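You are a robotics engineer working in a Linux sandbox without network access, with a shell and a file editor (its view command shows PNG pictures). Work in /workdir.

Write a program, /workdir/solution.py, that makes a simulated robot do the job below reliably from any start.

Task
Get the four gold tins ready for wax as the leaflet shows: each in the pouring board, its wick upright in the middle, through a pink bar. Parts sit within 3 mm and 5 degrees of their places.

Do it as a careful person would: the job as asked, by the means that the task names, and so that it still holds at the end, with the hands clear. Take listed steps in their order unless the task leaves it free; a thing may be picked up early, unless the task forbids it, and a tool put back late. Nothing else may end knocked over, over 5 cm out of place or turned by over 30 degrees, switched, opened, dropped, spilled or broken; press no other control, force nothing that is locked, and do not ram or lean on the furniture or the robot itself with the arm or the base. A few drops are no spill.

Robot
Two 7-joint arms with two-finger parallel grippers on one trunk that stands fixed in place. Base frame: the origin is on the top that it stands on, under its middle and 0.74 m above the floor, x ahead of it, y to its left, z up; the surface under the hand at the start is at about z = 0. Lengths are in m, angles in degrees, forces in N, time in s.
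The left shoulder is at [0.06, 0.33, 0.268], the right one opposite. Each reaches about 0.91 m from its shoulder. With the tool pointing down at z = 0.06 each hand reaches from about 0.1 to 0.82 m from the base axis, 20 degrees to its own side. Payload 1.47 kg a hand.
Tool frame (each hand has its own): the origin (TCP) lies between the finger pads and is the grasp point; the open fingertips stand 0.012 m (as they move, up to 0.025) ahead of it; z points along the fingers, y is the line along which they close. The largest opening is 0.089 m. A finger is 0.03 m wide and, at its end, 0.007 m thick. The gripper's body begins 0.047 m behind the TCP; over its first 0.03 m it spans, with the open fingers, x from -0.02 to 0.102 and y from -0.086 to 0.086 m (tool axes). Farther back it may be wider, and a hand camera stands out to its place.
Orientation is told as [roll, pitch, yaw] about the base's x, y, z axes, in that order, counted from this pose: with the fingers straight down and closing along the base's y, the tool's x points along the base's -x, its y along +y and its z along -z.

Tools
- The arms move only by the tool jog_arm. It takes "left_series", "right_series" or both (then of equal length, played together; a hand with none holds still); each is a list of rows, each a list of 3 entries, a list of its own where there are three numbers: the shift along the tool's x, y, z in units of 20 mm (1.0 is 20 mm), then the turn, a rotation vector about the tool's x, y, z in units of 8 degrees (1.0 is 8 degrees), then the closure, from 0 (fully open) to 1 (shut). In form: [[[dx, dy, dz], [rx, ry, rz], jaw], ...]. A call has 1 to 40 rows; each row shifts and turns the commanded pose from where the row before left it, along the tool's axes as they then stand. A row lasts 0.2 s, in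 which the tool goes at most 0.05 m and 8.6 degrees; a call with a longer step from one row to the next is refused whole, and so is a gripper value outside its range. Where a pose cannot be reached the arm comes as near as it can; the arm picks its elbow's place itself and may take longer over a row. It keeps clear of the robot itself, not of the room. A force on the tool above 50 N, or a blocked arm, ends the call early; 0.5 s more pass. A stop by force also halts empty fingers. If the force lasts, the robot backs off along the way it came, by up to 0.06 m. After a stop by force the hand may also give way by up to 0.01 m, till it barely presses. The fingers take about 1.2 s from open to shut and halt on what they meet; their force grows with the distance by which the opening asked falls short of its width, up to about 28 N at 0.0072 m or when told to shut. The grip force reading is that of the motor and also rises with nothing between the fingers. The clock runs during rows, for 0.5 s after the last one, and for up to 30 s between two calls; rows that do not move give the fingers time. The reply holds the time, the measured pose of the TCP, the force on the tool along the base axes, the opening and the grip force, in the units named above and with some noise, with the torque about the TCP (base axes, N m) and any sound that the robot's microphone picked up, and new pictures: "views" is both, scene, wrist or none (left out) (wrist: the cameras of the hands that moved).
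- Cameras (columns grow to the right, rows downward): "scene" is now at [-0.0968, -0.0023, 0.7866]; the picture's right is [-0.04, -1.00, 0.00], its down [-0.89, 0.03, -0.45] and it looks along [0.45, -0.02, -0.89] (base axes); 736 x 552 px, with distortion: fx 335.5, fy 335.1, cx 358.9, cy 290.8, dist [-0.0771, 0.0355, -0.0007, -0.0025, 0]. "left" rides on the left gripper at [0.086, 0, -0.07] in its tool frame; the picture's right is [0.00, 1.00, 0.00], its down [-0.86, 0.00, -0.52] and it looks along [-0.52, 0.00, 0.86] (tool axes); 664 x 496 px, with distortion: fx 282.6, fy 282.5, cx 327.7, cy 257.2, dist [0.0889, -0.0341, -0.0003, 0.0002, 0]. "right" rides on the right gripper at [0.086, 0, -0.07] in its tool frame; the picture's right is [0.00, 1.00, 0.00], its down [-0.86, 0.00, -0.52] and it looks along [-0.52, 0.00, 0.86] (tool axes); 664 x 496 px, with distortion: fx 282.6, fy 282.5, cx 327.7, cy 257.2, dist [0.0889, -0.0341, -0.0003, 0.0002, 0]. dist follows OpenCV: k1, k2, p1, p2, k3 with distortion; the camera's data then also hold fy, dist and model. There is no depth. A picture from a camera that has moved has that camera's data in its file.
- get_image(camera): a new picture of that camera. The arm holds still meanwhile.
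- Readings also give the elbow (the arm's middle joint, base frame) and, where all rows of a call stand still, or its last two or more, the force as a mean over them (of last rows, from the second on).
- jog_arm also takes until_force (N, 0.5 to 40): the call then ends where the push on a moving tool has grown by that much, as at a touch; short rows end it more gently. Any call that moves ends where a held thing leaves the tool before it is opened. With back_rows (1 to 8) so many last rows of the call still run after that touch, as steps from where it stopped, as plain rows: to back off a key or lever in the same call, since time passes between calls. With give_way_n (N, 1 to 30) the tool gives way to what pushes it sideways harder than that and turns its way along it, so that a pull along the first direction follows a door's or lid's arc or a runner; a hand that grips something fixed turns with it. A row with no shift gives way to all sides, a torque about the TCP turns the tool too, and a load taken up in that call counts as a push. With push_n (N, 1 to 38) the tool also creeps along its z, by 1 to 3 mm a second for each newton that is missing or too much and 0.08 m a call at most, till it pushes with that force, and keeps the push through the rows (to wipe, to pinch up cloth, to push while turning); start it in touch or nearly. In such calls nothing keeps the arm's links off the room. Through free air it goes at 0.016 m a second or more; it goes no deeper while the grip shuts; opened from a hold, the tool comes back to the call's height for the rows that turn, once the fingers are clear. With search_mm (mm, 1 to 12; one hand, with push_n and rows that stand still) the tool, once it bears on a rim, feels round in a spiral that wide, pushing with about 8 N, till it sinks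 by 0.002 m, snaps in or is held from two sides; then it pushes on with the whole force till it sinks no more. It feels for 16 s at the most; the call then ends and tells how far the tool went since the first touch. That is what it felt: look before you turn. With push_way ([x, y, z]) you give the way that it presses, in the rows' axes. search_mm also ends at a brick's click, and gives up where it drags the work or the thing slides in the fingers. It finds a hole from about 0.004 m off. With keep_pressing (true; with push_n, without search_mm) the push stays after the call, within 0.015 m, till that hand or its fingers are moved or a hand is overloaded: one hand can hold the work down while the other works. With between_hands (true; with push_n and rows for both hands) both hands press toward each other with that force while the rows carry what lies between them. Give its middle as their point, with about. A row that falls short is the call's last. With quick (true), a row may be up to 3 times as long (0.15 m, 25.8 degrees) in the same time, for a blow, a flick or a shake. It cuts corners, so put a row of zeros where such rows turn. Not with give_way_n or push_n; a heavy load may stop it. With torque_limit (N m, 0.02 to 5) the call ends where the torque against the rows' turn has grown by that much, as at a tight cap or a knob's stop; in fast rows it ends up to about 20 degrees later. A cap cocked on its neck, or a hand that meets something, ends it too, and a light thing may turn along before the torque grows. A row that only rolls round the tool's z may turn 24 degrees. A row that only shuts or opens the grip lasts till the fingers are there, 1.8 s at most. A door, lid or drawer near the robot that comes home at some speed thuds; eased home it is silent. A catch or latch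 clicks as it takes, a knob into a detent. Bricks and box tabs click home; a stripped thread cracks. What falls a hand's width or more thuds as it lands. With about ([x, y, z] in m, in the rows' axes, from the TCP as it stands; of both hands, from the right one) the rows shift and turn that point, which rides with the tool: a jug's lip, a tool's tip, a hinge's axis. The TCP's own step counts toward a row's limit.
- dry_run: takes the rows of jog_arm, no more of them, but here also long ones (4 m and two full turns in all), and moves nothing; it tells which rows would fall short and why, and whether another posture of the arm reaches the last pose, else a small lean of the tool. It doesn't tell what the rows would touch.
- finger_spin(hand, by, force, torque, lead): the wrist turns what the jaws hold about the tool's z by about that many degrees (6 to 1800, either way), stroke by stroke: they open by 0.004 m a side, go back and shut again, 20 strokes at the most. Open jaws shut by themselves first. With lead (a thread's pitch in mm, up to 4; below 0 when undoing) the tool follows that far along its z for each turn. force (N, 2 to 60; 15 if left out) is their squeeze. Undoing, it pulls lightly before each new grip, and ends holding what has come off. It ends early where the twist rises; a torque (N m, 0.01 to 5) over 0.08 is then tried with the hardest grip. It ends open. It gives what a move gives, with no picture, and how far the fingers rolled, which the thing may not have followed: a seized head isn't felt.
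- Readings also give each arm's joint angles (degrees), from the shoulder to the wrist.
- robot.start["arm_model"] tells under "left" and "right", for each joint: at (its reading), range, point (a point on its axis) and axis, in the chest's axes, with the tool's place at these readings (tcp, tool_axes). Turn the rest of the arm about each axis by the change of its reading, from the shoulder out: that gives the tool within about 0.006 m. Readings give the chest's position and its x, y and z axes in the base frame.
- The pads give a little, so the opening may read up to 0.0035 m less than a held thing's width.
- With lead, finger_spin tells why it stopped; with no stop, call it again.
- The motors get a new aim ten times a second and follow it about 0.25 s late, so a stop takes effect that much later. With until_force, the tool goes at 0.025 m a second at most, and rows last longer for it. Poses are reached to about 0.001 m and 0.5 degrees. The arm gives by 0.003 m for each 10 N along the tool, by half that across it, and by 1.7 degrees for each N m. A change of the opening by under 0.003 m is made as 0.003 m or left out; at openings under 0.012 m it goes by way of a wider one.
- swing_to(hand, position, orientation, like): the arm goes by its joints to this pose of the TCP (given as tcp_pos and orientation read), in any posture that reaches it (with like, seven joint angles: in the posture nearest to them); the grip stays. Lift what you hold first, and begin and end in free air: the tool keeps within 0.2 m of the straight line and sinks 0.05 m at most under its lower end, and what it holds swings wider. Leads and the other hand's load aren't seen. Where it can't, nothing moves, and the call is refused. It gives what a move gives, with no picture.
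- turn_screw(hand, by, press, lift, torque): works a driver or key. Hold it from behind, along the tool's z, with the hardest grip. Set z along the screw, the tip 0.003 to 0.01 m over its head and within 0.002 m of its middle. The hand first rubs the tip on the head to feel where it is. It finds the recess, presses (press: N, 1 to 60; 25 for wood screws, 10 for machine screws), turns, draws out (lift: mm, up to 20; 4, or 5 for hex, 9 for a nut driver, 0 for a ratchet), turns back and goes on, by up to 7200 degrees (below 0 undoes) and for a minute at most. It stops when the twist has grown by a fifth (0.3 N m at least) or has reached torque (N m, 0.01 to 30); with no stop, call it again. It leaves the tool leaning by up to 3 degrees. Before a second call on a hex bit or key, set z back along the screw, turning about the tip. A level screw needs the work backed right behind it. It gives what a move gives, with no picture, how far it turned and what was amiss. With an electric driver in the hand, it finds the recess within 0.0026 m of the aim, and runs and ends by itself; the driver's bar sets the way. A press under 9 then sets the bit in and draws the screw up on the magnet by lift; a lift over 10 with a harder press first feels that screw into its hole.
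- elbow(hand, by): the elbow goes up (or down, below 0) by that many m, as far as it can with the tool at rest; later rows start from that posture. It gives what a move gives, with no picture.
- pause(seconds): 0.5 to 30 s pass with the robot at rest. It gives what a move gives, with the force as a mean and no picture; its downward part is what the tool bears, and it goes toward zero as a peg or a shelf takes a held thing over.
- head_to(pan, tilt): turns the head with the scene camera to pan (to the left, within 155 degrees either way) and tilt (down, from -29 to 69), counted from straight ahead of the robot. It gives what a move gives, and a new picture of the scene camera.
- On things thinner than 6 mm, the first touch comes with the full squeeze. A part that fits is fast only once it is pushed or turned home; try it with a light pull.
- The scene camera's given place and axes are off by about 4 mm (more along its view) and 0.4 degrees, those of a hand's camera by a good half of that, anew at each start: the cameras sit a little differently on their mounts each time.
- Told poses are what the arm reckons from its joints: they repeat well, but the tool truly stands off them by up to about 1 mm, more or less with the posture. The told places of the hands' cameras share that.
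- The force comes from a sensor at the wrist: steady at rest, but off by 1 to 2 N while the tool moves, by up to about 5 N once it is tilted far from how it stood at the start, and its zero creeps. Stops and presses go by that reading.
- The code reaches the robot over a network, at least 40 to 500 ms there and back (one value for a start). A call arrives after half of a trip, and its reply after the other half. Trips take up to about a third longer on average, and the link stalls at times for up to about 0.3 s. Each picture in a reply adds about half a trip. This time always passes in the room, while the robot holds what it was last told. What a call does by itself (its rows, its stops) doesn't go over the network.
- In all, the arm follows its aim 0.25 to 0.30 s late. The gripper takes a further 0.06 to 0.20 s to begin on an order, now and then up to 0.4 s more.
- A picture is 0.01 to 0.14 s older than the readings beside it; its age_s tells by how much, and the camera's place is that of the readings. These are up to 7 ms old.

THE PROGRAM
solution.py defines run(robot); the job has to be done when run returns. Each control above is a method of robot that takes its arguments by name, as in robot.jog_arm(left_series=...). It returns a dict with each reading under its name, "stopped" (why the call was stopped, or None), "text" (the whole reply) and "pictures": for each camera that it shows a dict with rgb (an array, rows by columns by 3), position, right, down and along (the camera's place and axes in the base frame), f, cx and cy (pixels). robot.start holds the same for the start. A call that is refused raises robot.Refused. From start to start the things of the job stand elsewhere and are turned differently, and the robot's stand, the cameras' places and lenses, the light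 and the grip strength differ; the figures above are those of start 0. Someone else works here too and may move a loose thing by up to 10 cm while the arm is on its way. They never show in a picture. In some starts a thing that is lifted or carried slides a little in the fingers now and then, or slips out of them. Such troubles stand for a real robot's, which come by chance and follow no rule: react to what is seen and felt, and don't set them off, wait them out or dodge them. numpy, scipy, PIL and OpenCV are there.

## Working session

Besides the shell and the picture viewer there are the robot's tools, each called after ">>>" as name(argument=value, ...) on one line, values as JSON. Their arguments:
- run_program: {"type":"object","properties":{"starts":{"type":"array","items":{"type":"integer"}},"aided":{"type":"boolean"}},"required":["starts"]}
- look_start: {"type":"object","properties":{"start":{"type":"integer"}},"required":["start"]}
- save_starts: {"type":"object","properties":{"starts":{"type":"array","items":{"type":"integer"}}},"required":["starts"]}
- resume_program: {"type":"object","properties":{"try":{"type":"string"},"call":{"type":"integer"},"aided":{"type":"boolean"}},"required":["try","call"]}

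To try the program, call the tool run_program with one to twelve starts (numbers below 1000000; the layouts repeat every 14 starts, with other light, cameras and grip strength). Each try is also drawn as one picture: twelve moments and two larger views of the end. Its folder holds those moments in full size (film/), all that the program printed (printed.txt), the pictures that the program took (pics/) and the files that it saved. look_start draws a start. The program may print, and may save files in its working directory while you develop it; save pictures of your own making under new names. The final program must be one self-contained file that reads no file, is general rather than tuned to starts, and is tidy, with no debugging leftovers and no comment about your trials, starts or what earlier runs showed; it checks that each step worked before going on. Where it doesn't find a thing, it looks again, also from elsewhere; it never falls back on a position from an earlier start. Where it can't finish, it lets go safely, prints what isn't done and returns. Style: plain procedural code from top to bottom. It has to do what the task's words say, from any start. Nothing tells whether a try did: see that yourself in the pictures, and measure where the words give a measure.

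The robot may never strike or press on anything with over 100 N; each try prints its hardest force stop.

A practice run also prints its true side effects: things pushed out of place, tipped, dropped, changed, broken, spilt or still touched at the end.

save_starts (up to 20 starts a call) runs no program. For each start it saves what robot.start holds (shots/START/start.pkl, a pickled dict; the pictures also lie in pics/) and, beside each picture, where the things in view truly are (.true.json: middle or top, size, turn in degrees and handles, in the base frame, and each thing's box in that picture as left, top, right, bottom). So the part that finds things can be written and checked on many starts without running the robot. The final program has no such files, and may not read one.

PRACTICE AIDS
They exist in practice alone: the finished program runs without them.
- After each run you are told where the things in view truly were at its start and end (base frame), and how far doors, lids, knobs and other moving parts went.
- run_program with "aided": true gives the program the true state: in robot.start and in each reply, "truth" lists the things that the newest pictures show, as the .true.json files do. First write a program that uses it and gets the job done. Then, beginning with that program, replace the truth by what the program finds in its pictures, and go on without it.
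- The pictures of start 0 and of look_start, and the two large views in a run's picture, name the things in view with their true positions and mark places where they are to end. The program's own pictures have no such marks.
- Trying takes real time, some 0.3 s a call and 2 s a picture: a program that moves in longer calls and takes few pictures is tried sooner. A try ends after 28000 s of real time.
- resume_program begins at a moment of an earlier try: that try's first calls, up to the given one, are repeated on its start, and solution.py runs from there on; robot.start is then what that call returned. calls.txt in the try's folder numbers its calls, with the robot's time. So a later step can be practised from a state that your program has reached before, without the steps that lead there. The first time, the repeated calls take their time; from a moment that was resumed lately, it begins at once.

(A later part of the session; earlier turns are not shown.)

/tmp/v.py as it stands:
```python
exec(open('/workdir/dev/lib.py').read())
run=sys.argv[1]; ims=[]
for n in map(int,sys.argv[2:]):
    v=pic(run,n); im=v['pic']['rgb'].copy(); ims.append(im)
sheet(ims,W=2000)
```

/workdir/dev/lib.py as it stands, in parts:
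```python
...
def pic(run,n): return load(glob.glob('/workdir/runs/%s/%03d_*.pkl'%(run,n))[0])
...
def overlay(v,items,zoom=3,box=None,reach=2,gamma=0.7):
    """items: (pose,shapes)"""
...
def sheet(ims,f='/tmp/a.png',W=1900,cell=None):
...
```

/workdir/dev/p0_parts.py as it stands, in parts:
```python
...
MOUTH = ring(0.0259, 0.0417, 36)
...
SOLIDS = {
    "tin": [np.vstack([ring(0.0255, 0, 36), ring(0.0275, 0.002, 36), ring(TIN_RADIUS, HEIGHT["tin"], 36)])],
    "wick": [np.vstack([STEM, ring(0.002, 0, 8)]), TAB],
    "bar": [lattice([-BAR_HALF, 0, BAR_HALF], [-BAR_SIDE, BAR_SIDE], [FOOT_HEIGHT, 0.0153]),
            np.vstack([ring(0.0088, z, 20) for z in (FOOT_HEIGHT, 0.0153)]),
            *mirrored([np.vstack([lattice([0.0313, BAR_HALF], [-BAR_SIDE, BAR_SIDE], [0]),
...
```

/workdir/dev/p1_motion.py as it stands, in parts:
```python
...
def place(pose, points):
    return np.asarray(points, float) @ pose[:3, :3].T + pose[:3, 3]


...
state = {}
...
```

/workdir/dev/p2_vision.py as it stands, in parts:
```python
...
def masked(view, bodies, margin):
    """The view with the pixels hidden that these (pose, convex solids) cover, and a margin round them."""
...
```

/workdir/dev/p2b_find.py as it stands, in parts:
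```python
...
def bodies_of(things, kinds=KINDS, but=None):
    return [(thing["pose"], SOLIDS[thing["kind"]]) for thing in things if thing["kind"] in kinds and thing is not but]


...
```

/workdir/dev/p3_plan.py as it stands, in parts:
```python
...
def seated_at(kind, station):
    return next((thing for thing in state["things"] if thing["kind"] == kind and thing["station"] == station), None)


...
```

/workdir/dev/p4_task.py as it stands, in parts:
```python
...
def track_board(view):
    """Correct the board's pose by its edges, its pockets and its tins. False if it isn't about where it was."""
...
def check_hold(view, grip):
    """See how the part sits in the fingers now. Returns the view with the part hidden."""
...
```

```bash
cd /workdir/runs/017_start48; grep -n "" log.txt | sed -n '/INJECT/,$p' | head -120 | cut -c1-190
```

```text
180: 234 INJECT wick [466.8, -210.2, 67.8]
181: 237 bring wick False [22.2, -102.5, 18.7] 0.0
182: 242   unreachable
183: 242   unreachable
184: 242   unreachable
185: 242   unreachable
186: 242   unreachable
187: 246   pic 39 right review
188: 246   board True at [335.1, -79.5, 10.6] tilt 0.1 err [0.1, 0.5, -0.4] truetilt 0 dyaw 0.6
189: 246   refit wick True [0.8  0.95] seen 1.00 strain 0.2 at [380.0, -30.3, 53.6] tilt 0.8 err [0.0, -0.3, 0.6] truetilt 0
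190: 246   in_place wick 0 True [-1.2, 0.5, 1.4] tilt 0.8 twist -59.7
191: 246   refit wick True [0.71 0.89] seen 0.85 strain 0.3 at [285.8, -35.6, 53.1] tilt 1.3 err [0.8, 0.4, 0.1] truetilt 0
192: 246   in_place wick 1 True [-0.5, -0.9, 1.0] tilt 1.3 twist -59.9
193: 246   refit tin True [0.93] seen 1.00 strain 0.4 at [386.0, -124.9, 33.6] tilt 0.6 err [-0.0, 0.1, 0.6] truetilt 0
194: 246   in_place tin 2 True [-0.4, -0.1, 1.0] tilt 0.5 twist 29.7
195: 246   refit tin True [0.97] seen 1.00 strain 0.1 at [291.1, -130.9, 33.0] tilt 0.4 err [0.1, 0.1, 0.0] truetilt 0
196: 246   in_place tin 3 True [-0.4, -0.9, 0.5] tilt 0.3 twist 44.5
197: 252   stop right fell short [6.6, 82.2, -8.4] [0.0, 0.1, -0.1]
198: 258 park right [-56.9, -12.3, -5.4, 118.0, -1.0, 74.3, 58.2]
199: 265   pic 40 right <genexpr>
200: 269   pic 41 right <genexpr>
201: 273   pic 42 right <genexpr>
202: 273   found wick [0.9  0.66] score 0.69 seen 1.00 at [444.2, -156.2, 5.6] tilt 96.9 err [-0.8, 0.8, -0.4] truetilt 97
203: 273   in_place wick 2 False [-71.1, -52.2, -5.8] tilt 96.9 twist 83.3
204: 273   in_place wick 3 False [-71.1, -147.8, -5.8] tilt 96.9 twist 83.3
205: 273 look_over [467.1, -210.1, 0.0] 12 ['board', 'wick mat', 'tin mat']
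206: 273 SEARCH 11 -> 12 pics 40 42 wick None at [444.2, -156.2, 5.6] tilt 96.9 err [-0.8, 0.8, -0.4] truetilt 97
207: 273 plan right wick [442.4, -192.4, 9.9] -> 2 None cpu 0.3
208: 273 plan right wick [442.4, -192.4, 9.9] -> 3 None cpu 0.3
209: 273 plan right wick [442.4, -192.4, 9.9] -> None cost 58.1 put 48.4 w 0.001/0.010 tilt 7/0 twist 333/173 cpu 1.7
210: 273 MOVE right wick [444.2, -156.2, 5.6] tilt 97 -> None cost 58 w 1 lean 7/0
211: 286   pic 43 right take
212: 286   refit wick True [0.48 0.64] seen 1.00 strain 0.5 at [442.2, -155.2, 5.5] tilt 96.0 err [-2.8, 1.8, -0.5] truetilt 97
213: 286 plan right wick [442.5, -191.5, 9.3] -> None cost 57.7 put 48.4 w 0.001/0.010 tilt 6/0 twist 337/173 cpu 1.6
214: 291   pic 44 right take
215: 291   refit wick False [0.4  0.52] seen 1.00 strain 0.5 at [446.5, -155.8, 5.9] tilt 95.6 err [1.5, 1.2, -0.1] truetilt 97
216: 292 take wick False 0.0095 pic 44
217: 292 plan right wick [442.5, -191.5, 9.3] -> 2 None cpu 0.3
218: 292 plan right wick [442.5, -191.5, 9.3] -> 3 None cpu 0.3
219: 292 plan right wick [442.5, -191.5, 9.3] -> None cost 60.3 put 47.7 w 0.001/0.010 tilt 12/0 twist 155/188 cpu 1.6
220: 292 MOVE right wick [442.2, -155.2, 5.5] tilt 96 -> None cost 60 w 1 lean 12/0
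221: 300   pic 45 right take
222: 300   refit wick True [0.83 0.71] seen 1.00 strain 0.3 at [444.3, -155.4, 5.2] tilt 95.3 err [-0.7, 1.6, -0.8] truetilt 97
223: 300 plan right wick [442.0, -191.7, 8.6] -> None cost 58.2 put 47.7 w 0.001/0.010 tilt 11/0 twist 151/188 cpu 1.6
224: 306   pic 46 right take
225: 306   refit wick True [0.69 0.85] seen 1.00 strain 0.5 at [443.5, -156.2, 4.5] tilt 96.3 err [-1.5, 0.8, -1.5] truetilt 97
226: 309 take wick False 0.01 pic 46
227: 309 plan right wick [442.0, -191.7, 8.6] -> 2 None cpu 0.3
228: 309 plan right wick [442.0, -191.7, 8.6] -> 3 None cpu 0.3
229: 309 plan right wick [442.0, -191.7, 8.6] -> None cost 62.4 put 48.4 w 0.001/0.010 tilt 11/0 twist 336/173 cpu 1.6
230: 309 MOVE right wick [444.3, -155.4, 5.2] tilt 95 -> None cost 62 w 1 lean 11/0
231: 318   pic 47 right take
232: 318   refit wick True [0.81 0.63] seen 1.00 strain 0.2 at [445.4, -156.3, 5.0] tilt 94.9 err [0.4, 0.7, -1.0] truetilt 97
233: 318 plan right wick [443.4, -192.6, 8.1] -> None cost 61.0 put 48.4 w 0.001/0.010 tilt 11/0 twist 337/173 cpu 1.5
234: 323   stop right stopped in row 10 (right hand): the force on the tool changed by as much as was asked; the commanded pose now  [-0.6, -0.7, 0.5] [-0.5, 0.3, 0.6]
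235: 323   pic 48 right take
236: 323   refit wick True [0.56 0.72] seen 1.00 strain 0.4 at [445.9, -156.3, 4.7] tilt 95.7 err [0.9, 0.7, -1.3] truetilt 97
237: 327 take wick False 0.01 pic 48
238: 327 plan right wick [443.4, -192.6, 8.1] -> 2 None cpu 0.3
239: 327 plan right wick [443.4, -192.6, 8.1] -> 3 None cpu 0.3
240: 327 plan right wick [443.4, -192.6, 8.1] -> None cost 63.6 put 48.3 w 0.001/0.010 tilt 11/0 twist 331/174 cpu 1.5
241: 327 MOVE right wick [445.4, -156.3, 5.0] tilt 95 -> None cost 64 w 1 lean 11/0
242: 331   pic 49 right take
243: 331   refit wick False [0.26 0.79] seen 0.96 strain 0.2 at [446.5, -158.1, 5.1] tilt 95.2 err [2.5, 0.9, -0.9] truetilt 97
244: 331 take wick False 0.01 pic 49
245: 334   pic 50 right review
246: 334   board True at [335.2, -79.8, 10.8] tilt 0.1 err [0.2, 0.2, -0.2] truetilt 0 dyaw 0.6
247: 334   refit wick True [0.85 0.86] seen 0.86 strain 0.4 at [379.1, -30.2, 52.8] tilt 1.0 err [-0.9, -0.2, -0.2] truetilt 0
248: 334   in_place wick 0 True [-0.8, 0.9, 0.6] tilt 1.1 twist -60.0
249: 334   refit wick True [0.81 0.94] seen 1.00 strain 0.3 at [284.5, -36.3, 53.6] tilt 0.5 err [-0.5, -0.3, 0.6] truetilt 0
250: 334   in_place wick 1 True [-1.1, -0.1, 1.3] tilt 0.6 twist -59.9
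251: 334   refit tin True [0.97] seen 1.00 strain 0.3 at [385.9, -125.3, 33.5] tilt 0.8 err [-0.1, -0.3, 0.5] truetilt 0
252: 334   in_place tin 2 True [-0.5, 0.0, 0.7] tilt 0.9 twist 29.3
253: 334   refit tin True [0.88] seen 1.00 strain 0.2 at [291.1, -131.3, 33.4] tilt 0.7 err [0.1, -0.3, 0.4] truetilt 0
254: 334   in_place tin 3 True [-0.5, -1.0, 0.5] tilt 0.8 twist 46.0
255: 337   pic 51 right <genexpr>
256: 340   pic 52 right <genexpr>
257: 344   pic 53 right <genexpr>
258: 344   found wick [0.88 0.7 ] score 0.68 seen 1.00 at [444.1, -158.0, 5.9] tilt 95.9 err [0.1, 1.0, -0.1] truetilt 97
259: 344   in_place wick 2 False [-72.6, -52.1, -6.2] tilt 95.8 twist 83.7
260: 344   in_place wick 3 False [-72.6, -147.7, -6.2] tilt 95.8 twist 83.7
261: 344 look_over [443.4, -192.6, 0.0] 12 ['board', 'wick mat', 'tin mat']
262: 344 SEARCH 11 -> 12 pics 51 53 wick None at [444.1, -158.0, 5.9] tilt 95.9 err [0.1, 1.0, -0.1] truetilt 97
263: 344 plan right wick [442.6, -194.3, 9.6] -> 2 None cpu 0.3
264: 344 plan right wick [442.6, -194.3, 9.6] -> 3 None cpu 0.3
265: 344 plan right wick [442.6, -194.3, 9.6] -> None cost 66.1 put 48.4 w 0.001/0.010 tilt 6/0 twist 335/173 cpu 1.7
266: 344 MOVE right wick [444.1, -158.0, 5.9] tilt 96 -> None cost 66 w 1 lean 6/0
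267: 357   pic 54 right take
268: 357   refit wick True [0.42 0.68] seen 1.00 strain 0.3 at [445.4, -158.0, 5.7] tilt 96.4 err [1.4, 1.0, -0.3] truetilt 97
269: 357 plan right wick [443.3, -194.2, 9.8] -> None cost 67.6 put 47.7 w 0.001/0.010 tilt 12/0 twist 151/188 cpu 1.6
270: 365   pic 55 right take
271: 365   refit wick True [0.87 0.65] seen 0.99 strain 0.2 at [444.2, -158.0, 5.4] tilt 96.9 err [0.2, 1.0, -0.6] truetilt 97
272: 365 plan right wick [443.1, -194.2, 9.8] -> None cost 66.9 put 48.4 w 0.001/0.010 tilt 7/0 twist 334/173 cpu 1.6
273: 373   pic 56 right take
274: 373   refit wick True [0.48 0.81] seen 1.00 strain 0.2 at [446.0, -158.0, 5.4] tilt 97.1 err [2.0, 1.0, -0.6] truetilt 97
275: 373 plan right wick [443.3, -194.1, 9.9] -> None cost 67.4 put 47.7 w 0.001/0.010 tilt 12/0 twist 149/188 cpu 1.5
276: 381   pic 57 right take
277: 381   refit wick True [0.84 0.69] seen 0.99 strain 0.2 at [444.1, -158.3, 5.1] tilt 97.3 err [0.1, 0.7, -0.9] truetilt 97
278: 381 plan right wick [442.8, -194.5, 9.7] -> None cost 66.9 put 48.4 w 0.001/0.010 tilt 7/0 twist 334/173 cpu 1.5
279: 381 take wick False 0.0095 pic 57
280: 381 plan right wick [442.8, -194.5, 9.7] -> 2 None cpu 0.2
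281: 381 plan right wick [442.8, -194.5, 9.7] -> 3 None cpu 0.2
282: 381 plan right wick [442.8, -194.5, 9.7] -> None cost 68.2 put 47.7 w 0.001/0.010 tilt 12/0 twist 152/188 cpu 1.4
283: 381 MOVE right wick [444.1, -158.3, 5.1] tilt 97 -> None cost 68 w 1 lean 12/0
284: 386   pic 58 right take
285: 386   refit wick True [0.8 0.7] seen 0.92 strain 0.1 at [443.5, -157.7, 4.8] tilt 97.1 err [-0.5, 1.3, -1.2] truetilt 97
286: 386 plan right wick [441.7, -193.9, 9.4] -> None cost 68.2 put 47.7 w 0.001/0.010 tilt 12/0 twist 151/188 cpu 1.5
287: 391   pic 59 right take
288: 391   refit wick True [0.75 0.75] seen 1.00 strain 0.5 at [443.0, -158.6, 3.8] tilt 96.7 err [-1.0, 0.4, -2.2] truetilt 97
289: 395 take wick False 0.01 pic 59
290: 395 plan right wick [441.7, -193.9, 9.4] -> 2 None cpu 0.3
291: 395 plan right wick [441.7, -193.9, 9.4] -> 3 None cpu 0.3
292: 395 plan right wick [441.7, -193.9, 9.4] -> None cost 70.5 put 48.4 w 0.001/0.010 tilt 12/0 twist 336/173 cpu 1.5
293: 395 MOVE right wick [443.5, -157.7, 4.8] tilt 97 -> None cost 70 w 1 lean 12/0
294: 403   pic 60 right take
295: 403   refit wick True [0.87 0.67] seen 1.00 strain 0.2 at [445.3, -157.9, 4.5] tilt 97.2 err [1.3, 1.1, -1.5] truetilt 97
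296: 403 plan right wick [443.6, -194.1, 9.0] -> None cost 69.1 put 48.4 w 0.001/0.010 tilt 12/0 twist 336/173 cpu 1.4
297: 408   pic 61 right take
298: 408   refit wick True [0.5  0.85] seen 1.00 strain 0.5 at [445.8, -158.3, 4.4] tilt 98.3 err [1.8, 0.7, -1.6] truetilt 97
299: 412 take wick False 0.01 pic 61
```

```bash
cd /workdir/dev; python /tmp/v.py 017_start48 40 41 42 43 44 46
```

```text
(no output)
```

View /tmp/a.png

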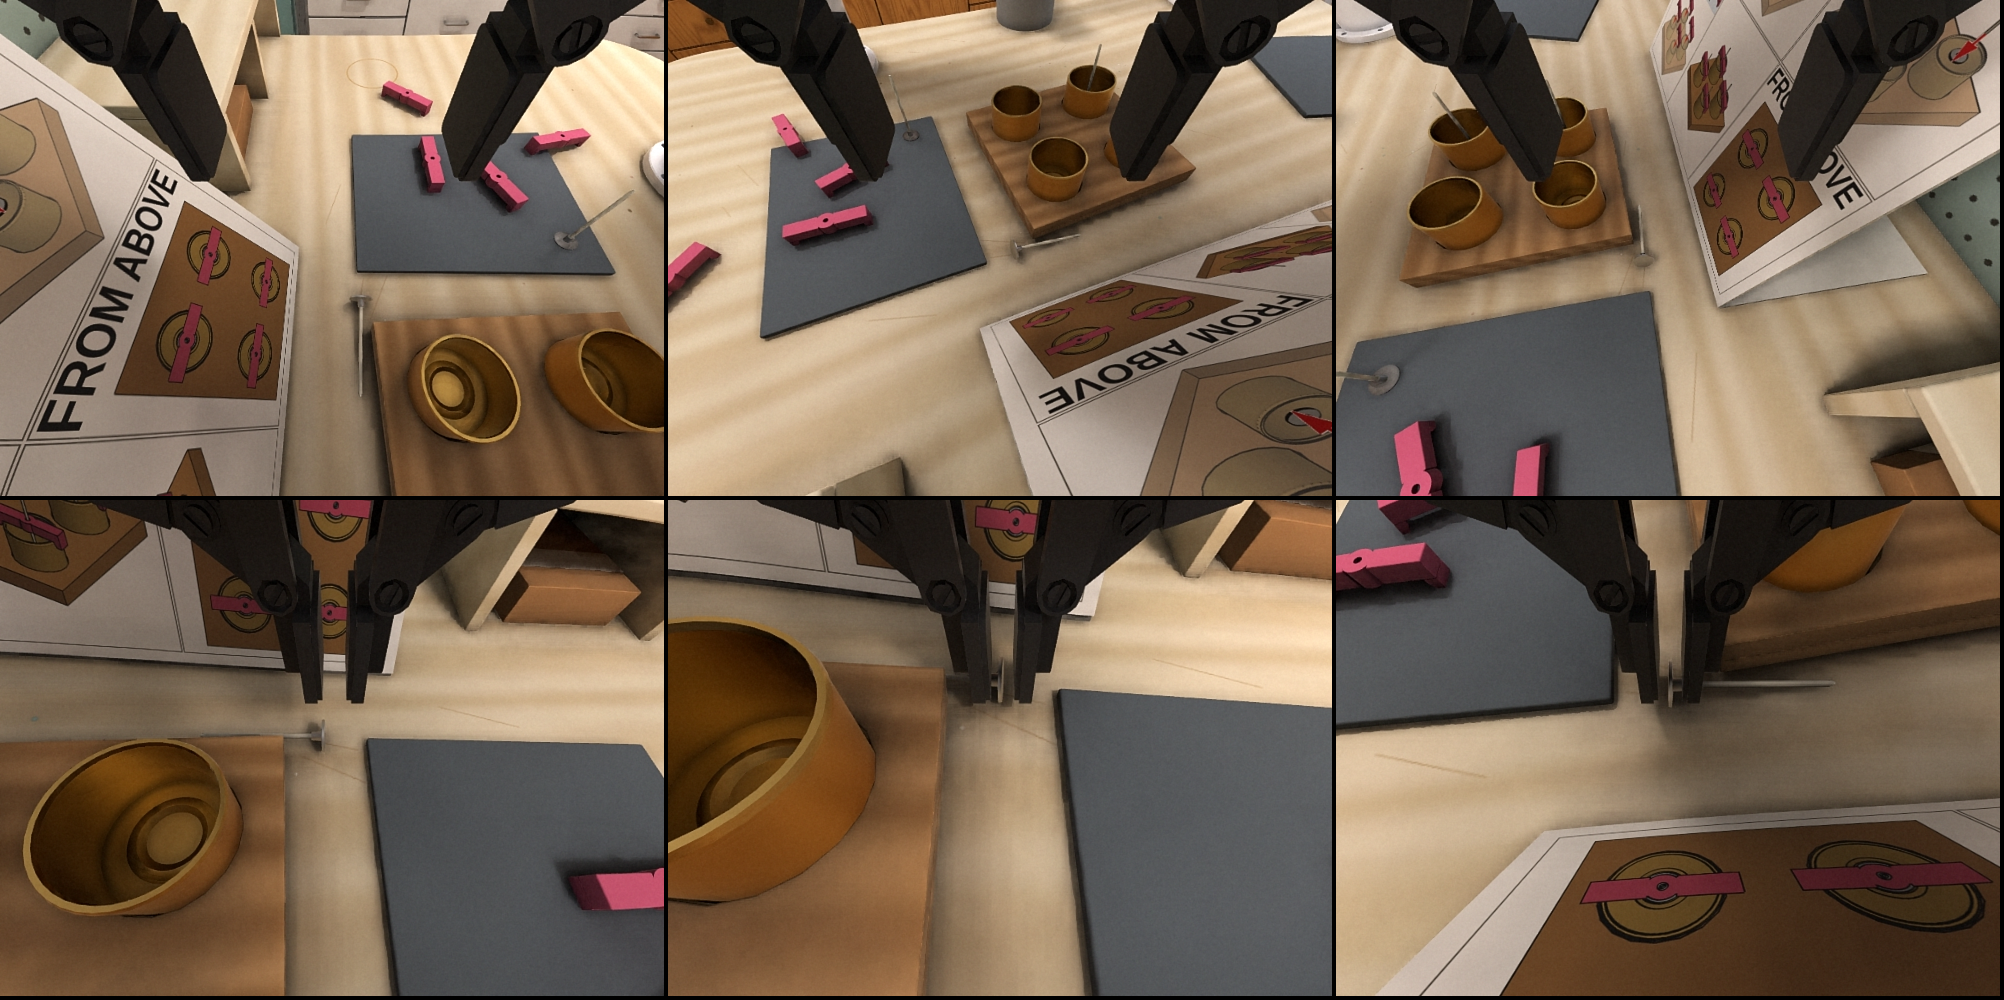

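```bash
cd /workdir/runs/017_start46; awk '$1>=455 && $1<=930' log.txt | grep -v "in_place\|unreach\|look_over\|pic 1[0-2][0-9] right <\|pic 9[0-9] \|left <gen" | cut -c1-170 | head -150
```

```text
 455   pic 71 right take
 455   refit bar True [0.93] seen 1.00 strain 1.0 at [443.0, -390.7, 10.7] tilt 5.9 err [-1.0, -0.7, -0.3] truetilt 5 dyaw -0.3
 455 plan right bar [442.4, -390.1, 3.0] -> 2 cost 14.1 put 3.4 w 0.071/0.080 tilt 21/17 twist 274/146 cpu 0.3
 459   pic 72 right take
 459   refit bar True [0.92] seen 1.00 strain 0.4 at [443.7, -390.1, 11.3] tilt 5.8 err [-0.3, -0.1, 0.3] truetilt 5 dyaw -0.5
 462 take bar True 0.072 pic 72
 464   stop right stopped in row 10 (right hand): the held thing left the tool; the commanded pose is now the measured one [32.7, -129.3, -79.1] [0.4, -0.2, 0.3]
 464 bring bar False [32.7, -129.3, -21.1] 0.0616
 471   pic 73 right review
 471   board True at [335.8, -105.9, 10.5] tilt 0.1 err [0.8, 0.1, -0.5] truetilt 0 dyaw -0.3
 471   refit bar True [0.93] seen 0.97 strain 0.4 at [384.6, -56.8, 57.6] tilt 0.3 err [0.6, -0.8, 1.6] truetilt 0 dyaw -0.3
 471   threaded 0 True
 471   refit bar True [0.93] seen 1.00 strain 0.0 at [289.0, -57.9, 56.3] tilt 0.0 err [1.0, 0.1, 0.3] truetilt 0 dyaw 0.2
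 471   threaded 1 True
 471   refit wick True [0.8  0.92] seen 1.00 strain 0.2 at [383.5, -151.8, 53.5] tilt 0.7 err [0.5, 0.2, 0.5] truetilt 0
 471   refit wick True [0.51 0.75] seen 0.87 strain 0.6 at [287.1, -151.7, 51.9] tilt 1.8 err [0.1, 1.3, -2.1] truetilt 12
 474   pic 74 right <genexpr>
 478   pic 75 right <genexpr>
 482   pic 76 right <genexpr>
 482   found bar [0.8] score 0.00 seen 1.00 at [421.6, -353.2, 13.3] tilt 88.3 err [-0.4, -1.2, -1.7] truetilt 90 dyaw 0.0
 482 SEARCH 11 -> 12 pics 74 76 bar None at [421.6, -353.2, 13.3] tilt 88.3 err [-0.4, -1.2, -1.7] truetilt 90 dyaw 0.0
 482 plan right bar [424.0, -345.8, 13.0] -> 2 cost 20.8 put 7.6 w 0.071/0.089 tilt 60/28 twist 288/318 cpu 0.4
 482 MOVE right bar [421.6, -353.2, 13.3] tilt 88 -> 2 cost 21 w 71 lean 60/28
 491   pic 77 right take
 491   refit bar True [0.93] seen 1.00 strain 0.6 at [421.1, -351.4, 14.4] tilt 87.6 err [-0.9, 0.6, -0.6] truetilt 90 dyaw 0.2
 491 plan right bar [423.5, -344.0, 14.1] -> 2 cost 21.0 put 9.5 w 0.071/0.089 tilt 60/28 twist 288/319 cpu 0.3
 496   pic 78 right take
 496   refit bar True [0.88] seen 1.00 strain 0.3 at [421.3, -351.3, 15.0] tilt 88.0 err [-0.7, 0.7, 0.0] truetilt 90 dyaw 0.6
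 498 take bar True 0.072 pic 78
 504   pic 79 right aim_again
 504   hold moved [0.0, 0.4, -0.0] [-0.   3.2 -0.7] at [384.4, -152.0, 114.6] tilt 3.1 err [0.4, 0.0, 0.6] truetilt 2 dyaw 1.4
 504   board True at [335.4, -105.9, 10.8] tilt 0.2 err [0.4, 0.1, -0.2] truetilt 0 dyaw -0.2
 512   pic 80 right aim_again
 512   hold moved [-0.3, -0.0, -0.0] [ 0.1 -0.1  0.1] at [383.7, -152.4, 114.4] tilt 0.1 err [-1.3, -0.4, 0.4] truetilt 1 dyaw 0.6
 512   board True at [330.6, -106.4, 8.9] tilt 0.2 err [-4.4, -0.4, -2.1] truetilt 0 dyaw -0.3
 516   stop right stopped in row 9 (right hand): the force on the tool changed by as much as was asked; the commanded pose now l [-0.2, 0.3, 26.8] [0.4, 0.1, 0.3]
 518   pic 81 right aim_again
 518   hold moved [-0.0, 0.0, 0.0] [0.1 0.  0.1] at [379.0, -153.4, 111.8] tilt 0.1 err [-1.0, -0.4, 0.8] truetilt 1 dyaw 0.5
 518   board True at [331.0, -106.6, 8.8] tilt 0.3 err [-4.0, -0.6, -2.2] truetilt 0 dyaw -0.2
 522   stop right stopped in row 10 (right hand): the force on the tool changed by as much as was asked; the commanded pose now  [0.3, -0.3, 23.2] [0.3, 0.1, 0.1]
 525   pic 82 right aim_again
 525   hold moved [0.0, 0.0, -0.0] [ 0. -0.  0.] at [379.2, -153.9, 112.6] tilt 0.7 err [-0.8, 0.1, 0.6] truetilt 2 dyaw 1.1
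 525   board True at [331.0, -106.5, 8.8] tilt 0.3 err [-4.0, -0.5, -2.2] truetilt 0 dyaw -0.2
 529   stop right stopped in row 10 (right hand): the force on the tool changed by as much as was asked; the commanded pose now  [-0.3, -0.2, 24.0] [0.4, 0.3, 0.6]
 529 bring bar True [-0.3, -0.2, 21.0] 0.072
 533   pic 83 right inspect
 533   board True at [334.8, -106.2, 10.1] tilt 0.3 err [-0.2, -0.2, -0.9] truetilt 0 dyaw -0.4
 533   refit bar True [0.92] seen 1.00 strain 0.6 at [380.8, -152.8, 55.6] tilt 0.3 err [-0.2, -0.8, -0.4] truetilt 0 dyaw 0.2
 533   threaded 2 True
 533 inspect bar 2 True known at [380.8, -152.8, 55.6] tilt 0.3 err [-0.2, -0.8, -0.4] truetilt 0 dyaw 0.2 pic 83
 533 plan right bar [209.9, -437.6, 1.7] -> 3 cost 11.6 put 4.6 w 0.071/0.089 tilt 20/21 twist 333/331 cpu 0.3
 533 MOVE right bar [209.4, -437.5, 9.5] tilt 4 -> 3 cost 12 w 71 lean 20/21
 539   pic 84 right take
 539   refit bar True [0.9] seen 1.00 strain 0.8 at [210.5, -437.9, 11.1] tilt 4.1 err [-0.5, -0.9, 0.1] truetilt 5 dyaw -0.2
 539 plan right bar [211.1, -437.9, 3.4] -> 3 cost 10.1 put 4.5 w 0.071/0.089 tilt 20/21 twist 333/331 cpu 0.3
 543   pic 85 right take
 543   refit bar True [0.92] seen 1.00 strain 0.4 at [210.9, -437.1, 11.6] tilt 5.0 err [-0.1, -0.1, 0.6] truetilt 5 dyaw 0.4
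 546 take bar True 0.072 pic 85
 553   pic 86 right aim_again
 553   hold moved [0.8, 0.2, -0.7] [-0.2 -1.  -0.7] at [287.7, -153.6, 114.9] tilt 1.3 err [-0.3, -0.6, -0.1] truetilt 1 dyaw -0.2
 553   board True at [335.1, -106.7, 10.5] tilt 0.2 err [0.1, -0.7, -0.5] truetilt 0 dyaw -0.2
 556   stop right stopped in row 7 (right hand): the force on the tool changed by as much as was asked; the commanded pose now l [1.1, -0.2, 38.8] [0.4, 0.4, 2.2]
 558   pic 87 right aim_again
 558   hold moved [0.2, 0.0, -0.3] [-0.1 -0.9 -0.1] at [287.8, -154.9, 114.1] tilt 1.0 err [-0.2, 0.1, 0.1] truetilt 2 dyaw -0.1
 558   board True at [335.2, -106.7, 10.4] tilt 0.1 err [0.2, -0.7, -0.6] truetilt 0 dyaw -0.1
 562   stop right stopped in row 7 (right hand): the force on the tool changed by as much as was asked; the commanded pose now l [-0.2, 0.6, 39.1] [0.4, 0.4, 1.8]
 564   pic 88 right aim_again
 564   hold moved [0.0, 0.0, -0.0] [-0.1 -0.4 -0. ] at [288.0, -155.7, 113.7] tilt 0.3 err [-0.0, -0.7, 0.7] truetilt 3 dyaw -0.2
 564   board True at [335.3, -106.9, 10.5] tilt 0.1 err [0.3, -0.9, -0.5] truetilt 0 dyaw -0.1
 567   stop right stopped in row 7 (right hand): the force on the tool changed by as much as was asked; the commanded pose now l [-0.3, 0.2, 39.1] [0.6, 0.3, 1.6]
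 567 bring bar True [-0.3, 0.2, 36.1] 0.072
 572   pic 89 right inspect
 572   board True at [335.5, -106.7, 10.1] tilt 0.1 err [0.5, -0.7, -0.9] truetilt 0 dyaw -0.1
 572   refit bar False [0.61] seen 1.00 strain 1.5 at [293.7, -151.7, 60.2] tilt 0.4 err [0.7, -0.7, -0.8] truetilt 90 dyaw 0.3
 572   threaded 3 False
 576   board True at [335.2, -106.2, 10.4] tilt 0.2 err [0.2, -0.2, -0.6] truetilt 0 dyaw -0.1
 576   refit bar False [0.54] seen 1.00 strain 1.3 at [294.1, -151.8, 59.7] tilt 0.6 err [1.1, -0.8, -1.3] truetilt 90 dyaw 0.1
 576   threaded 3 False
 576   threaded 3 False
 576 inspect bar 3 False lost at [288.0, -155.3, 55.9] tilt 0.1 err [-5.0, -4.3, -5.1] truetilt 90 dyaw 0.9 pic 90
 578   board True at [334.9, -106.5, 10.4] tilt 0.2 err [-0.1, -0.5, -0.6] truetilt 0 dyaw -0.1
 578   refit bar True [0.92] seen 1.00 strain 0.1 at [383.8, -57.0, 56.5] tilt 0.2 err [-0.2, -1.0, 0.5] truetilt 0 dyaw -0.3
 578   threaded 0 True
 578   refit bar True [0.79] seen 1.00 strain 0.3 at [288.2, -58.3, 56.1] tilt 0.8 err [0.2, -0.3, 0.1] truetilt 0 dyaw 0.3
 578   threaded 1 True
 578   refit bar True [0.84] seen 1.00 strain 0.1 at [381.2, -152.5, 56.0] tilt 0.1 err [0.2, -0.5, 0.0] truetilt 0 dyaw 0.2
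 578   threaded 2 True
 578   refit tin True [0.78] seen 1.00 strain 0.3 at [287.7, -155.3, 32.4] tilt 0.6 err [-0.3, -1.3, -0.6] truetilt 0
 589   found bar [0.87] score 0.00 seen 1.00 at [293.0, -151.7, 60.5] tilt 91.3 err [-0.0, -0.7, -0.5] truetilt 90 dyaw 0.2
 607   refit bar True [0.84] seen 1.00 strain 0.3 at [293.5, -152.1, 60.2] tilt 89.5 err [0.5, -1.1, -0.8] truetilt 90 dyaw 0.3
 622   refit bar True [0.9] seen 0.93 strain 0.2 at [292.6, -151.8, 60.3] tilt 90.3 err [-0.4, -0.8, -0.7] truetilt 90 dyaw 0.2
 654 park right [37.2, -62.2, -60.7, 112.6, -52.2, 102.7, 101.3]
 690 park left [-120.7, 91.3, 135.1, 109.8, -72.4, 132.1, -34.8]
 724 park right [22.3, -41.5, -63.2, 115.5, -36.3, 86.8, 88.3]
 778 SEARCH 10 -> 11 pics 92 130 bar None at [293.0, -151.7, 60.5] tilt 91.3 err [-0.0, -0.7, -0.5] truetilt 90 dyaw 0.2
 785   pic 131 left review
 785   board True at [334.7, -105.4, 10.7] tilt 0.1 err [-0.3, 0.6, -0.3] truetilt 0 dyaw -0.1
 785   refit bar True [0.93] seen 1.00 strain 0.3 at [383.6, -56.3, 57.0] tilt 0.6 err [-0.4, -0.3, 1.0] truetilt 0 dyaw -0.3
 785   threaded 0 True
 785   refit bar True [0.9] seen 1.00 strain 0.3 at [288.0, -57.5, 56.3] tilt 0.7 err [-0.0, 0.5, 0.3] truetilt 0 dyaw 0.3
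 785   threaded 1 True
 785   refit bar True [0.83] seen 1.00 strain 0.1 at [380.8, -151.8, 56.0] tilt 0.1 err [-0.2, 0.2, 0.0] truetilt 0 dyaw 0.3
 785   threaded 2 True
 785   refit tin True [0.78] seen 1.00 strain 0.2 at [287.5, -154.2, 32.6] tilt 0.4 err [-0.5, -0.2, -0.4] truetilt 0
 793 park left [-111.3, 99.1, 143.4, 109.3, -79.4, 142.9, -31.4]
 793 plan right bar [285.2, -151.7, 60.7] -> None cost 26.5 put 11.4 w 0.071/0.089 tilt 30/61 twist 155/302 cpu 1.7
 793 MOVE right bar [293.0, -151.7, 60.5] tilt 91 -> None cost 26 w 71 lean 30/61
 798   pic 132 right take
 798   refit bar True [0.91] seen 1.00 strain 0.2 at [291.7, -151.4, 60.4] tilt 91.1 err [-1.3, -0.4, -0.6] truetilt 90 dyaw -0.1
 798 plan right bar [284.0, -151.4, 60.6] -> None cost 25.7 put 11.3 w 0.071/0.089 tilt 30/61 twist 154/302 cpu 1.5
 804   pic 133 right take
 804   refit bar True [0.7] seen 1.00 strain 0.3 at [291.5, -151.6, 60.7] tilt 90.5 err [-1.5, -0.6, -0.3] truetilt 90 dyaw -0.1
 806 take bar True 0.072 pic 133
 812   pic 134 right aim_again
 812   hold moved [0.6, 0.4, -2.0] [-0.1  0.5 -0.6] at [299.7, -331.5, 35.5] tilt 0.5 err [-0.3, 0.5, 0.5] truetilt 1 dyaw 0.1
 815   stop right stopped in row 5 (right hand): the force on the tool changed by as much as was asked; the commanded pose now l [0.4, -0.2, 3.9] [0.0, -0.5, 1.3]
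 815 bring bar True [0.4, -0.2, 0.9] 0.072
 821   pic 135 right review
 821   board True at [334.7, -106.2, 10.4] tilt 0.1 err [-0.3, -0.2, -0.6] truetilt 0 dyaw -0.1
 821   refit bar True [0.91] seen 0.91 strain 0.1 at [383.5, -56.9, 56.3] tilt 0.3 err [-0.5, -0.9, 0.3] truetilt 0 dyaw -0.3
 821   threaded 0 True
 821   refit bar True [0.91] seen 1.00 strain 0.2 at [287.9, -58.1, 56.2] tilt 0.6 err [-0.1, -0.1, 0.2] truetilt 0 dyaw 0.3
 821   threaded 1 True
 821   refit bar True [0.89] seen 1.00 strain 0.1 at [380.8, -152.3, 56.1] tilt 0.2 err [-0.2, -0.3, 0.1] truetilt 0 dyaw 0.2
 821   threaded 2 True
 824   pic 136 right inspect
 824   board True at [334.4, -105.8, 10.3] tilt 0.2 err [-0.6, 0.2, -0.7] truetilt 0 dyaw -0.2
 824   refit bar True [0.86] seen 1.00 strain 0.2 at [380.4, -151.8, 55.9] tilt 0.7 err [-0.6, 0.2, -0.1] truetilt 0 dyaw 0.6
 824   threaded 2 True
 828   pic 137 right inspect
 828   board True at [334.3, -106.0, 10.1] tilt 0.1 err [-0.7, -0.0, -0.9] truetilt 0 dyaw -0.2
 828   refit bar True [0.86] seen 1.00 strain 0.2 at [380.2, -152.5, 55.2] tilt 0.3 err [-0.8, -0.5, -0.8] truetilt 0 dyaw 0.4
 828   threaded 2 True
 828 inspect bar 2 False known at [380.2, -152.5, 55.2] tilt 0.3 err [-0.8, -0.5, -0.8] truetilt 0 dyaw 0.4 pic 137
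 828   refit tin True [0.98] seen 1.00 strain 0.3 at [287.1, -155.0, 31.9] tilt 0.7 err [-0.9, -1.0, -1.1] truetilt 0
 833   pic 138 right <genexpr>
 837   pic 139 right <genexpr>
 840   pic 140 right <genexpr>
 840   found bar [0.8] score 0.00 seen 1.00 at [299.3, -331.3, 13.5] tilt 0.5 err [-1.7, -0.3, -0.5] truetilt 0 dyaw 0.1
 849   pic 141 right <genexpr>
 853   pic 142 right <genexpr>
 856   pic 143 right <genexpr>
 856   refit bar True [0.87] seen 1.00 strain 0.2 at [299.6, -331.0, 14.1] tilt 0.8 err [-1.4, -0.0, 0.1] truetilt 0 dyaw -0.0
 864   pic 144 right <genexpr>
 867   pic 145 right <genexpr>
 869   pic 146 right <genexpr>
 869   refit bar True [0.86] seen 1.00 strain 0.7 at [300.1, -331.4, 14.3] tilt 3.9 err [-0.9, -0.4, 0.3] truetilt 0 dyaw -0.1
 869   found wick [0.84 0.64] score 0.65 seen 0.67 at [284.2, -174.1, 49.1] tilt 38.5 err [0.2, 0.9, -1.9] truetilt 38
 869 SEARCH 10 -> 12 pics 138 146 wick None at [284.2, -174.1, 49.1] tilt 38.5 err [0.2, 0.9, -1.9] truetilt 38
 869 plan right bar [380.2, -152.5, 47.5] -> None cost 2.2 put 0.0 w 0.071/0.089 tilt 0/0 twist 151/145 cpu 1.5
```

```bash
cd /workdir/runs/017_start46; awk '$1>=300 && $1<=455' log.txt | grep -v "in_place\|unreach\|look_over" | grep "wick\|MOVE\|stop" | cut -c1-170
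cat > /tmp/t3.py <<'E'
exec(open('/workdir/dev/lib.py').read())
ims=[]
for n in (79,80,73):
    v=pic('017_start46',n); g=state['grip']
    if g: v=check_hold(v,g)
    track_board(v); board=state['slabs']['board']
    tins=[seated_at("tin",s) for s in range(4)]
    rims=[place(np.linalg.inv(board)@t["pose"],MOUTH) for t in tins]
    ims.append(overlay(masked(v,bodies_of(state["things"],["bar"]),1),[(board,[("dark",rims),("warm",SOLIDS["board"])])],zoom=1.4,box=[0,0,664,496]))
    print(board[:3,3]*1000)
sheet(ims)
E
python /tmp/t3.py
```

```text
 303   refit wick True [0.77 0.9 ] seen 1.00 strain 0.2 at [383.6, -57.6, 53.0] tilt 0.8 err [0.6, -2.6, -0.0] truetilt 0
 317   found wick [0.92 0.73] score 0.79 seen 1.00 at [353.5, -166.3, 51.4] tilt 52.0 err [0.5, -0.3, -0.6] truetilt 52
 317 SEARCH 11 -> 12 pics 47 49 wick None at [353.5, -166.3, 51.4] tilt 52.0 err [0.5, -0.3, -0.6] truetilt 52
 317 plan right wick [327.2, -177.8, 28.9] -> 3 cost 14.1 put 5.8 w 0.003/0.022 tilt 20/32 twist 176/271 cpu 0.2
 317 MOVE right wick [353.5, -166.3, 51.4] tilt 52 -> 3 cost 14 w 3 lean 20/32
 324   refit wick True [0.94 0.94] seen 0.76 strain 0.1 at [353.4, -166.1, 51.5] tilt 51.9 err [0.4, -0.1, -0.5] truetilt 52
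 324 plan right wick [327.0, -177.5, 29.0] -> 3 cost 13.0 put 5.8 w 0.003/0.022 tilt 20/32 twist 176/271 cpu 0.2
 328   refit wick True [0.75 0.96] seen 0.49 strain 0.5 at [353.5, -165.6, 51.4] tilt 53.0 err [0.5, 0.4, -0.6] truetilt 52
 330 take wick True 0.0029 pic 51
 339   stop right stopped in row 13 (right hand): the force on the tool changed by as much as was asked; the commanded pose now  [-0.5, -0.3, 4.0] [-0.4, 0.1, 0.9]
 339 bring wick True [-0.5, -0.3, 1.0] 0.0029
 344   refit wick True [0.39 0.63] seen 1.00 strain 0.2 at [287.9, -153.7, 51.8] tilt 0.4 err [0.9, -0.7, -2.2] truetilt 12
 344 inspect wick 3 True known at [287.9, -153.7, 51.8] tilt 0.4 err [0.9, -0.7, -2.2] truetilt 12 pic 53
 344 plan right wick [413.3, -303.5, 7.7] -> 1 cost 0.6 put 0.6 w 0.003/0.022 tilt 0/0 twist 281/281 cpu 0.8
 344 MOVE right wick [413.0, -303.4, 44.2] tilt 0 -> 1 cost 1 w 3 lean 0/0
 348   refit wick True [0.96 0.91] seen 1.00 strain 0.4 at [413.4, -302.7, 43.9] tilt 1.0 err [-0.6, 0.3, 0.9] truetilt 0
 348 plan right wick [413.5, -303.4, 7.4] -> 1 cost 0.6 put 0.6 w 0.003/0.022 tilt 0/1 twist 282/282 cpu 0.8
 353   refit wick True [0.91 0.84] seen 1.00 strain 0.3 at [413.6, -302.7, 43.3] tilt 1.2 err [-0.4, 0.3, 0.3] truetilt 0
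 355 take wick True 0.0029 pic 55
 364   stop right stopped in row 13 (right hand): the force on the tool changed by as much as was asked; the commanded pose now  [0.3, 0.5, 3.6] [-0.1, 0.2, 1.5]
 364 bring wick True [0.3, 0.5, 0.6] 0.0029
 369   refit wick True [0.83 0.93] seen 1.00 strain 0.2 at [286.4, -58.5, 52.9] tilt 0.7 err [-0.6, -0.5, -0.1] truetilt 0
 369 inspect wick 1 True known at [286.4, -58.5, 52.9] tilt 0.7 err [-0.6, -0.5, -0.1] truetilt 0 pic 57
 369 plan right wick [244.2, -302.6, 6.0] -> 2 cost 4.0 put 1.5 w 0.003/0.022 tilt 10/10 twist 186/182 cpu 0.8
 369 MOVE right wick [244.2, -302.7, 42.5] tilt 0 -> 2 cost 4 w 3 lean 10/10
 375   refit wick True [0.62 0.94] seen 1.00 strain 0.2 at [246.0, -303.7, 42.1] tilt 0.2 err [-0.0, -0.7, -0.9] truetilt 0
 375 plan right wick [245.8, -303.6, 5.6] -> 2 cost 2.7 put 1.4 w 0.003/0.022 tilt 10/10 twist 186/182 cpu 0.7
 380   refit wick True [0.81 0.89] seen 1.00 strain 0.6 at [245.1, -303.9, 40.9] tilt 0.9 err [-0.9, -0.9, -2.1] truetilt 0
 382 take wick True 0.0029 pic 59
 391   stop right stopped in row 13 (right hand): the force on the tool changed by as much as was asked; the commanded pose now  [-0.1, 0.2, 4.1] [0.2, -0.3, 1.5]
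 391 bring wick True [-0.1, 0.2, 1.1] 0.0029
 396   refit wick True [0.76 0.82] seen 1.00 strain 0.3 at [383.6, -152.6, 52.6] tilt 0.7 err [0.6, -0.6, -0.4] truetilt 0
 396 inspect wick 2 True known at [383.6, -152.6, 52.6] tilt 0.7 err [0.6, -0.6, -0.4] truetilt 0 pic 61
 398   refit wick True [0.67 0.91] seen 1.00 strain 0.4 at [383.7, -56.2, 53.6] tilt 0.3 err [0.7, -1.2, 0.6] truetilt 0
 398   refit wick True [0.72 0.92] seen 1.00 strain 0.3 at [287.5, -58.5, 52.9] tilt 0.3 err [0.5, -0.5, -0.1] truetilt 0
 398   refit wick True [0.84 0.92] seen 1.00 strain 0.2 at [383.5, -151.9, 53.8] tilt 0.8 err [0.5, 0.1, 0.8] truetilt 0
 398   refit wick True [0.44 0.85] seen 0.87 strain 0.9 at [287.1, -152.1, 52.1] tilt 2.5 err [0.1, 0.9, -1.9] truetilt 12
 398 MOVE right bar [356.9, -400.6, 13.2] tilt 1 -> 0 cost 2 w 71 lean 0/1
 420   stop right stopped in row 13 (right hand): the force on the tool changed by as much as was asked; the commanded pose now  [1.0, -0.1, 3.8] [0.0, 0.1, 1.4]
 424 MOVE right bar [300.6, -400.3, 13.1] tilt 5 -> 1 cost 3 w 71 lean 0/5
 446   stop right stopped in row 13 (right hand): the force on the tool changed by as much as was asked; the commanded pose now  [1.1, 0.2, 3.2] [-0.1, 0.1, 1.1]
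 450 MOVE right bar [442.6, -390.4, 8.7] tilt 6 -> 2 cost 15 w 71 lean 21/17
[ 335.39 -105.94   -0.18]
[ 330.54 -106.39   -2.15]
[ 335.81 -105.91   -0.49]
```

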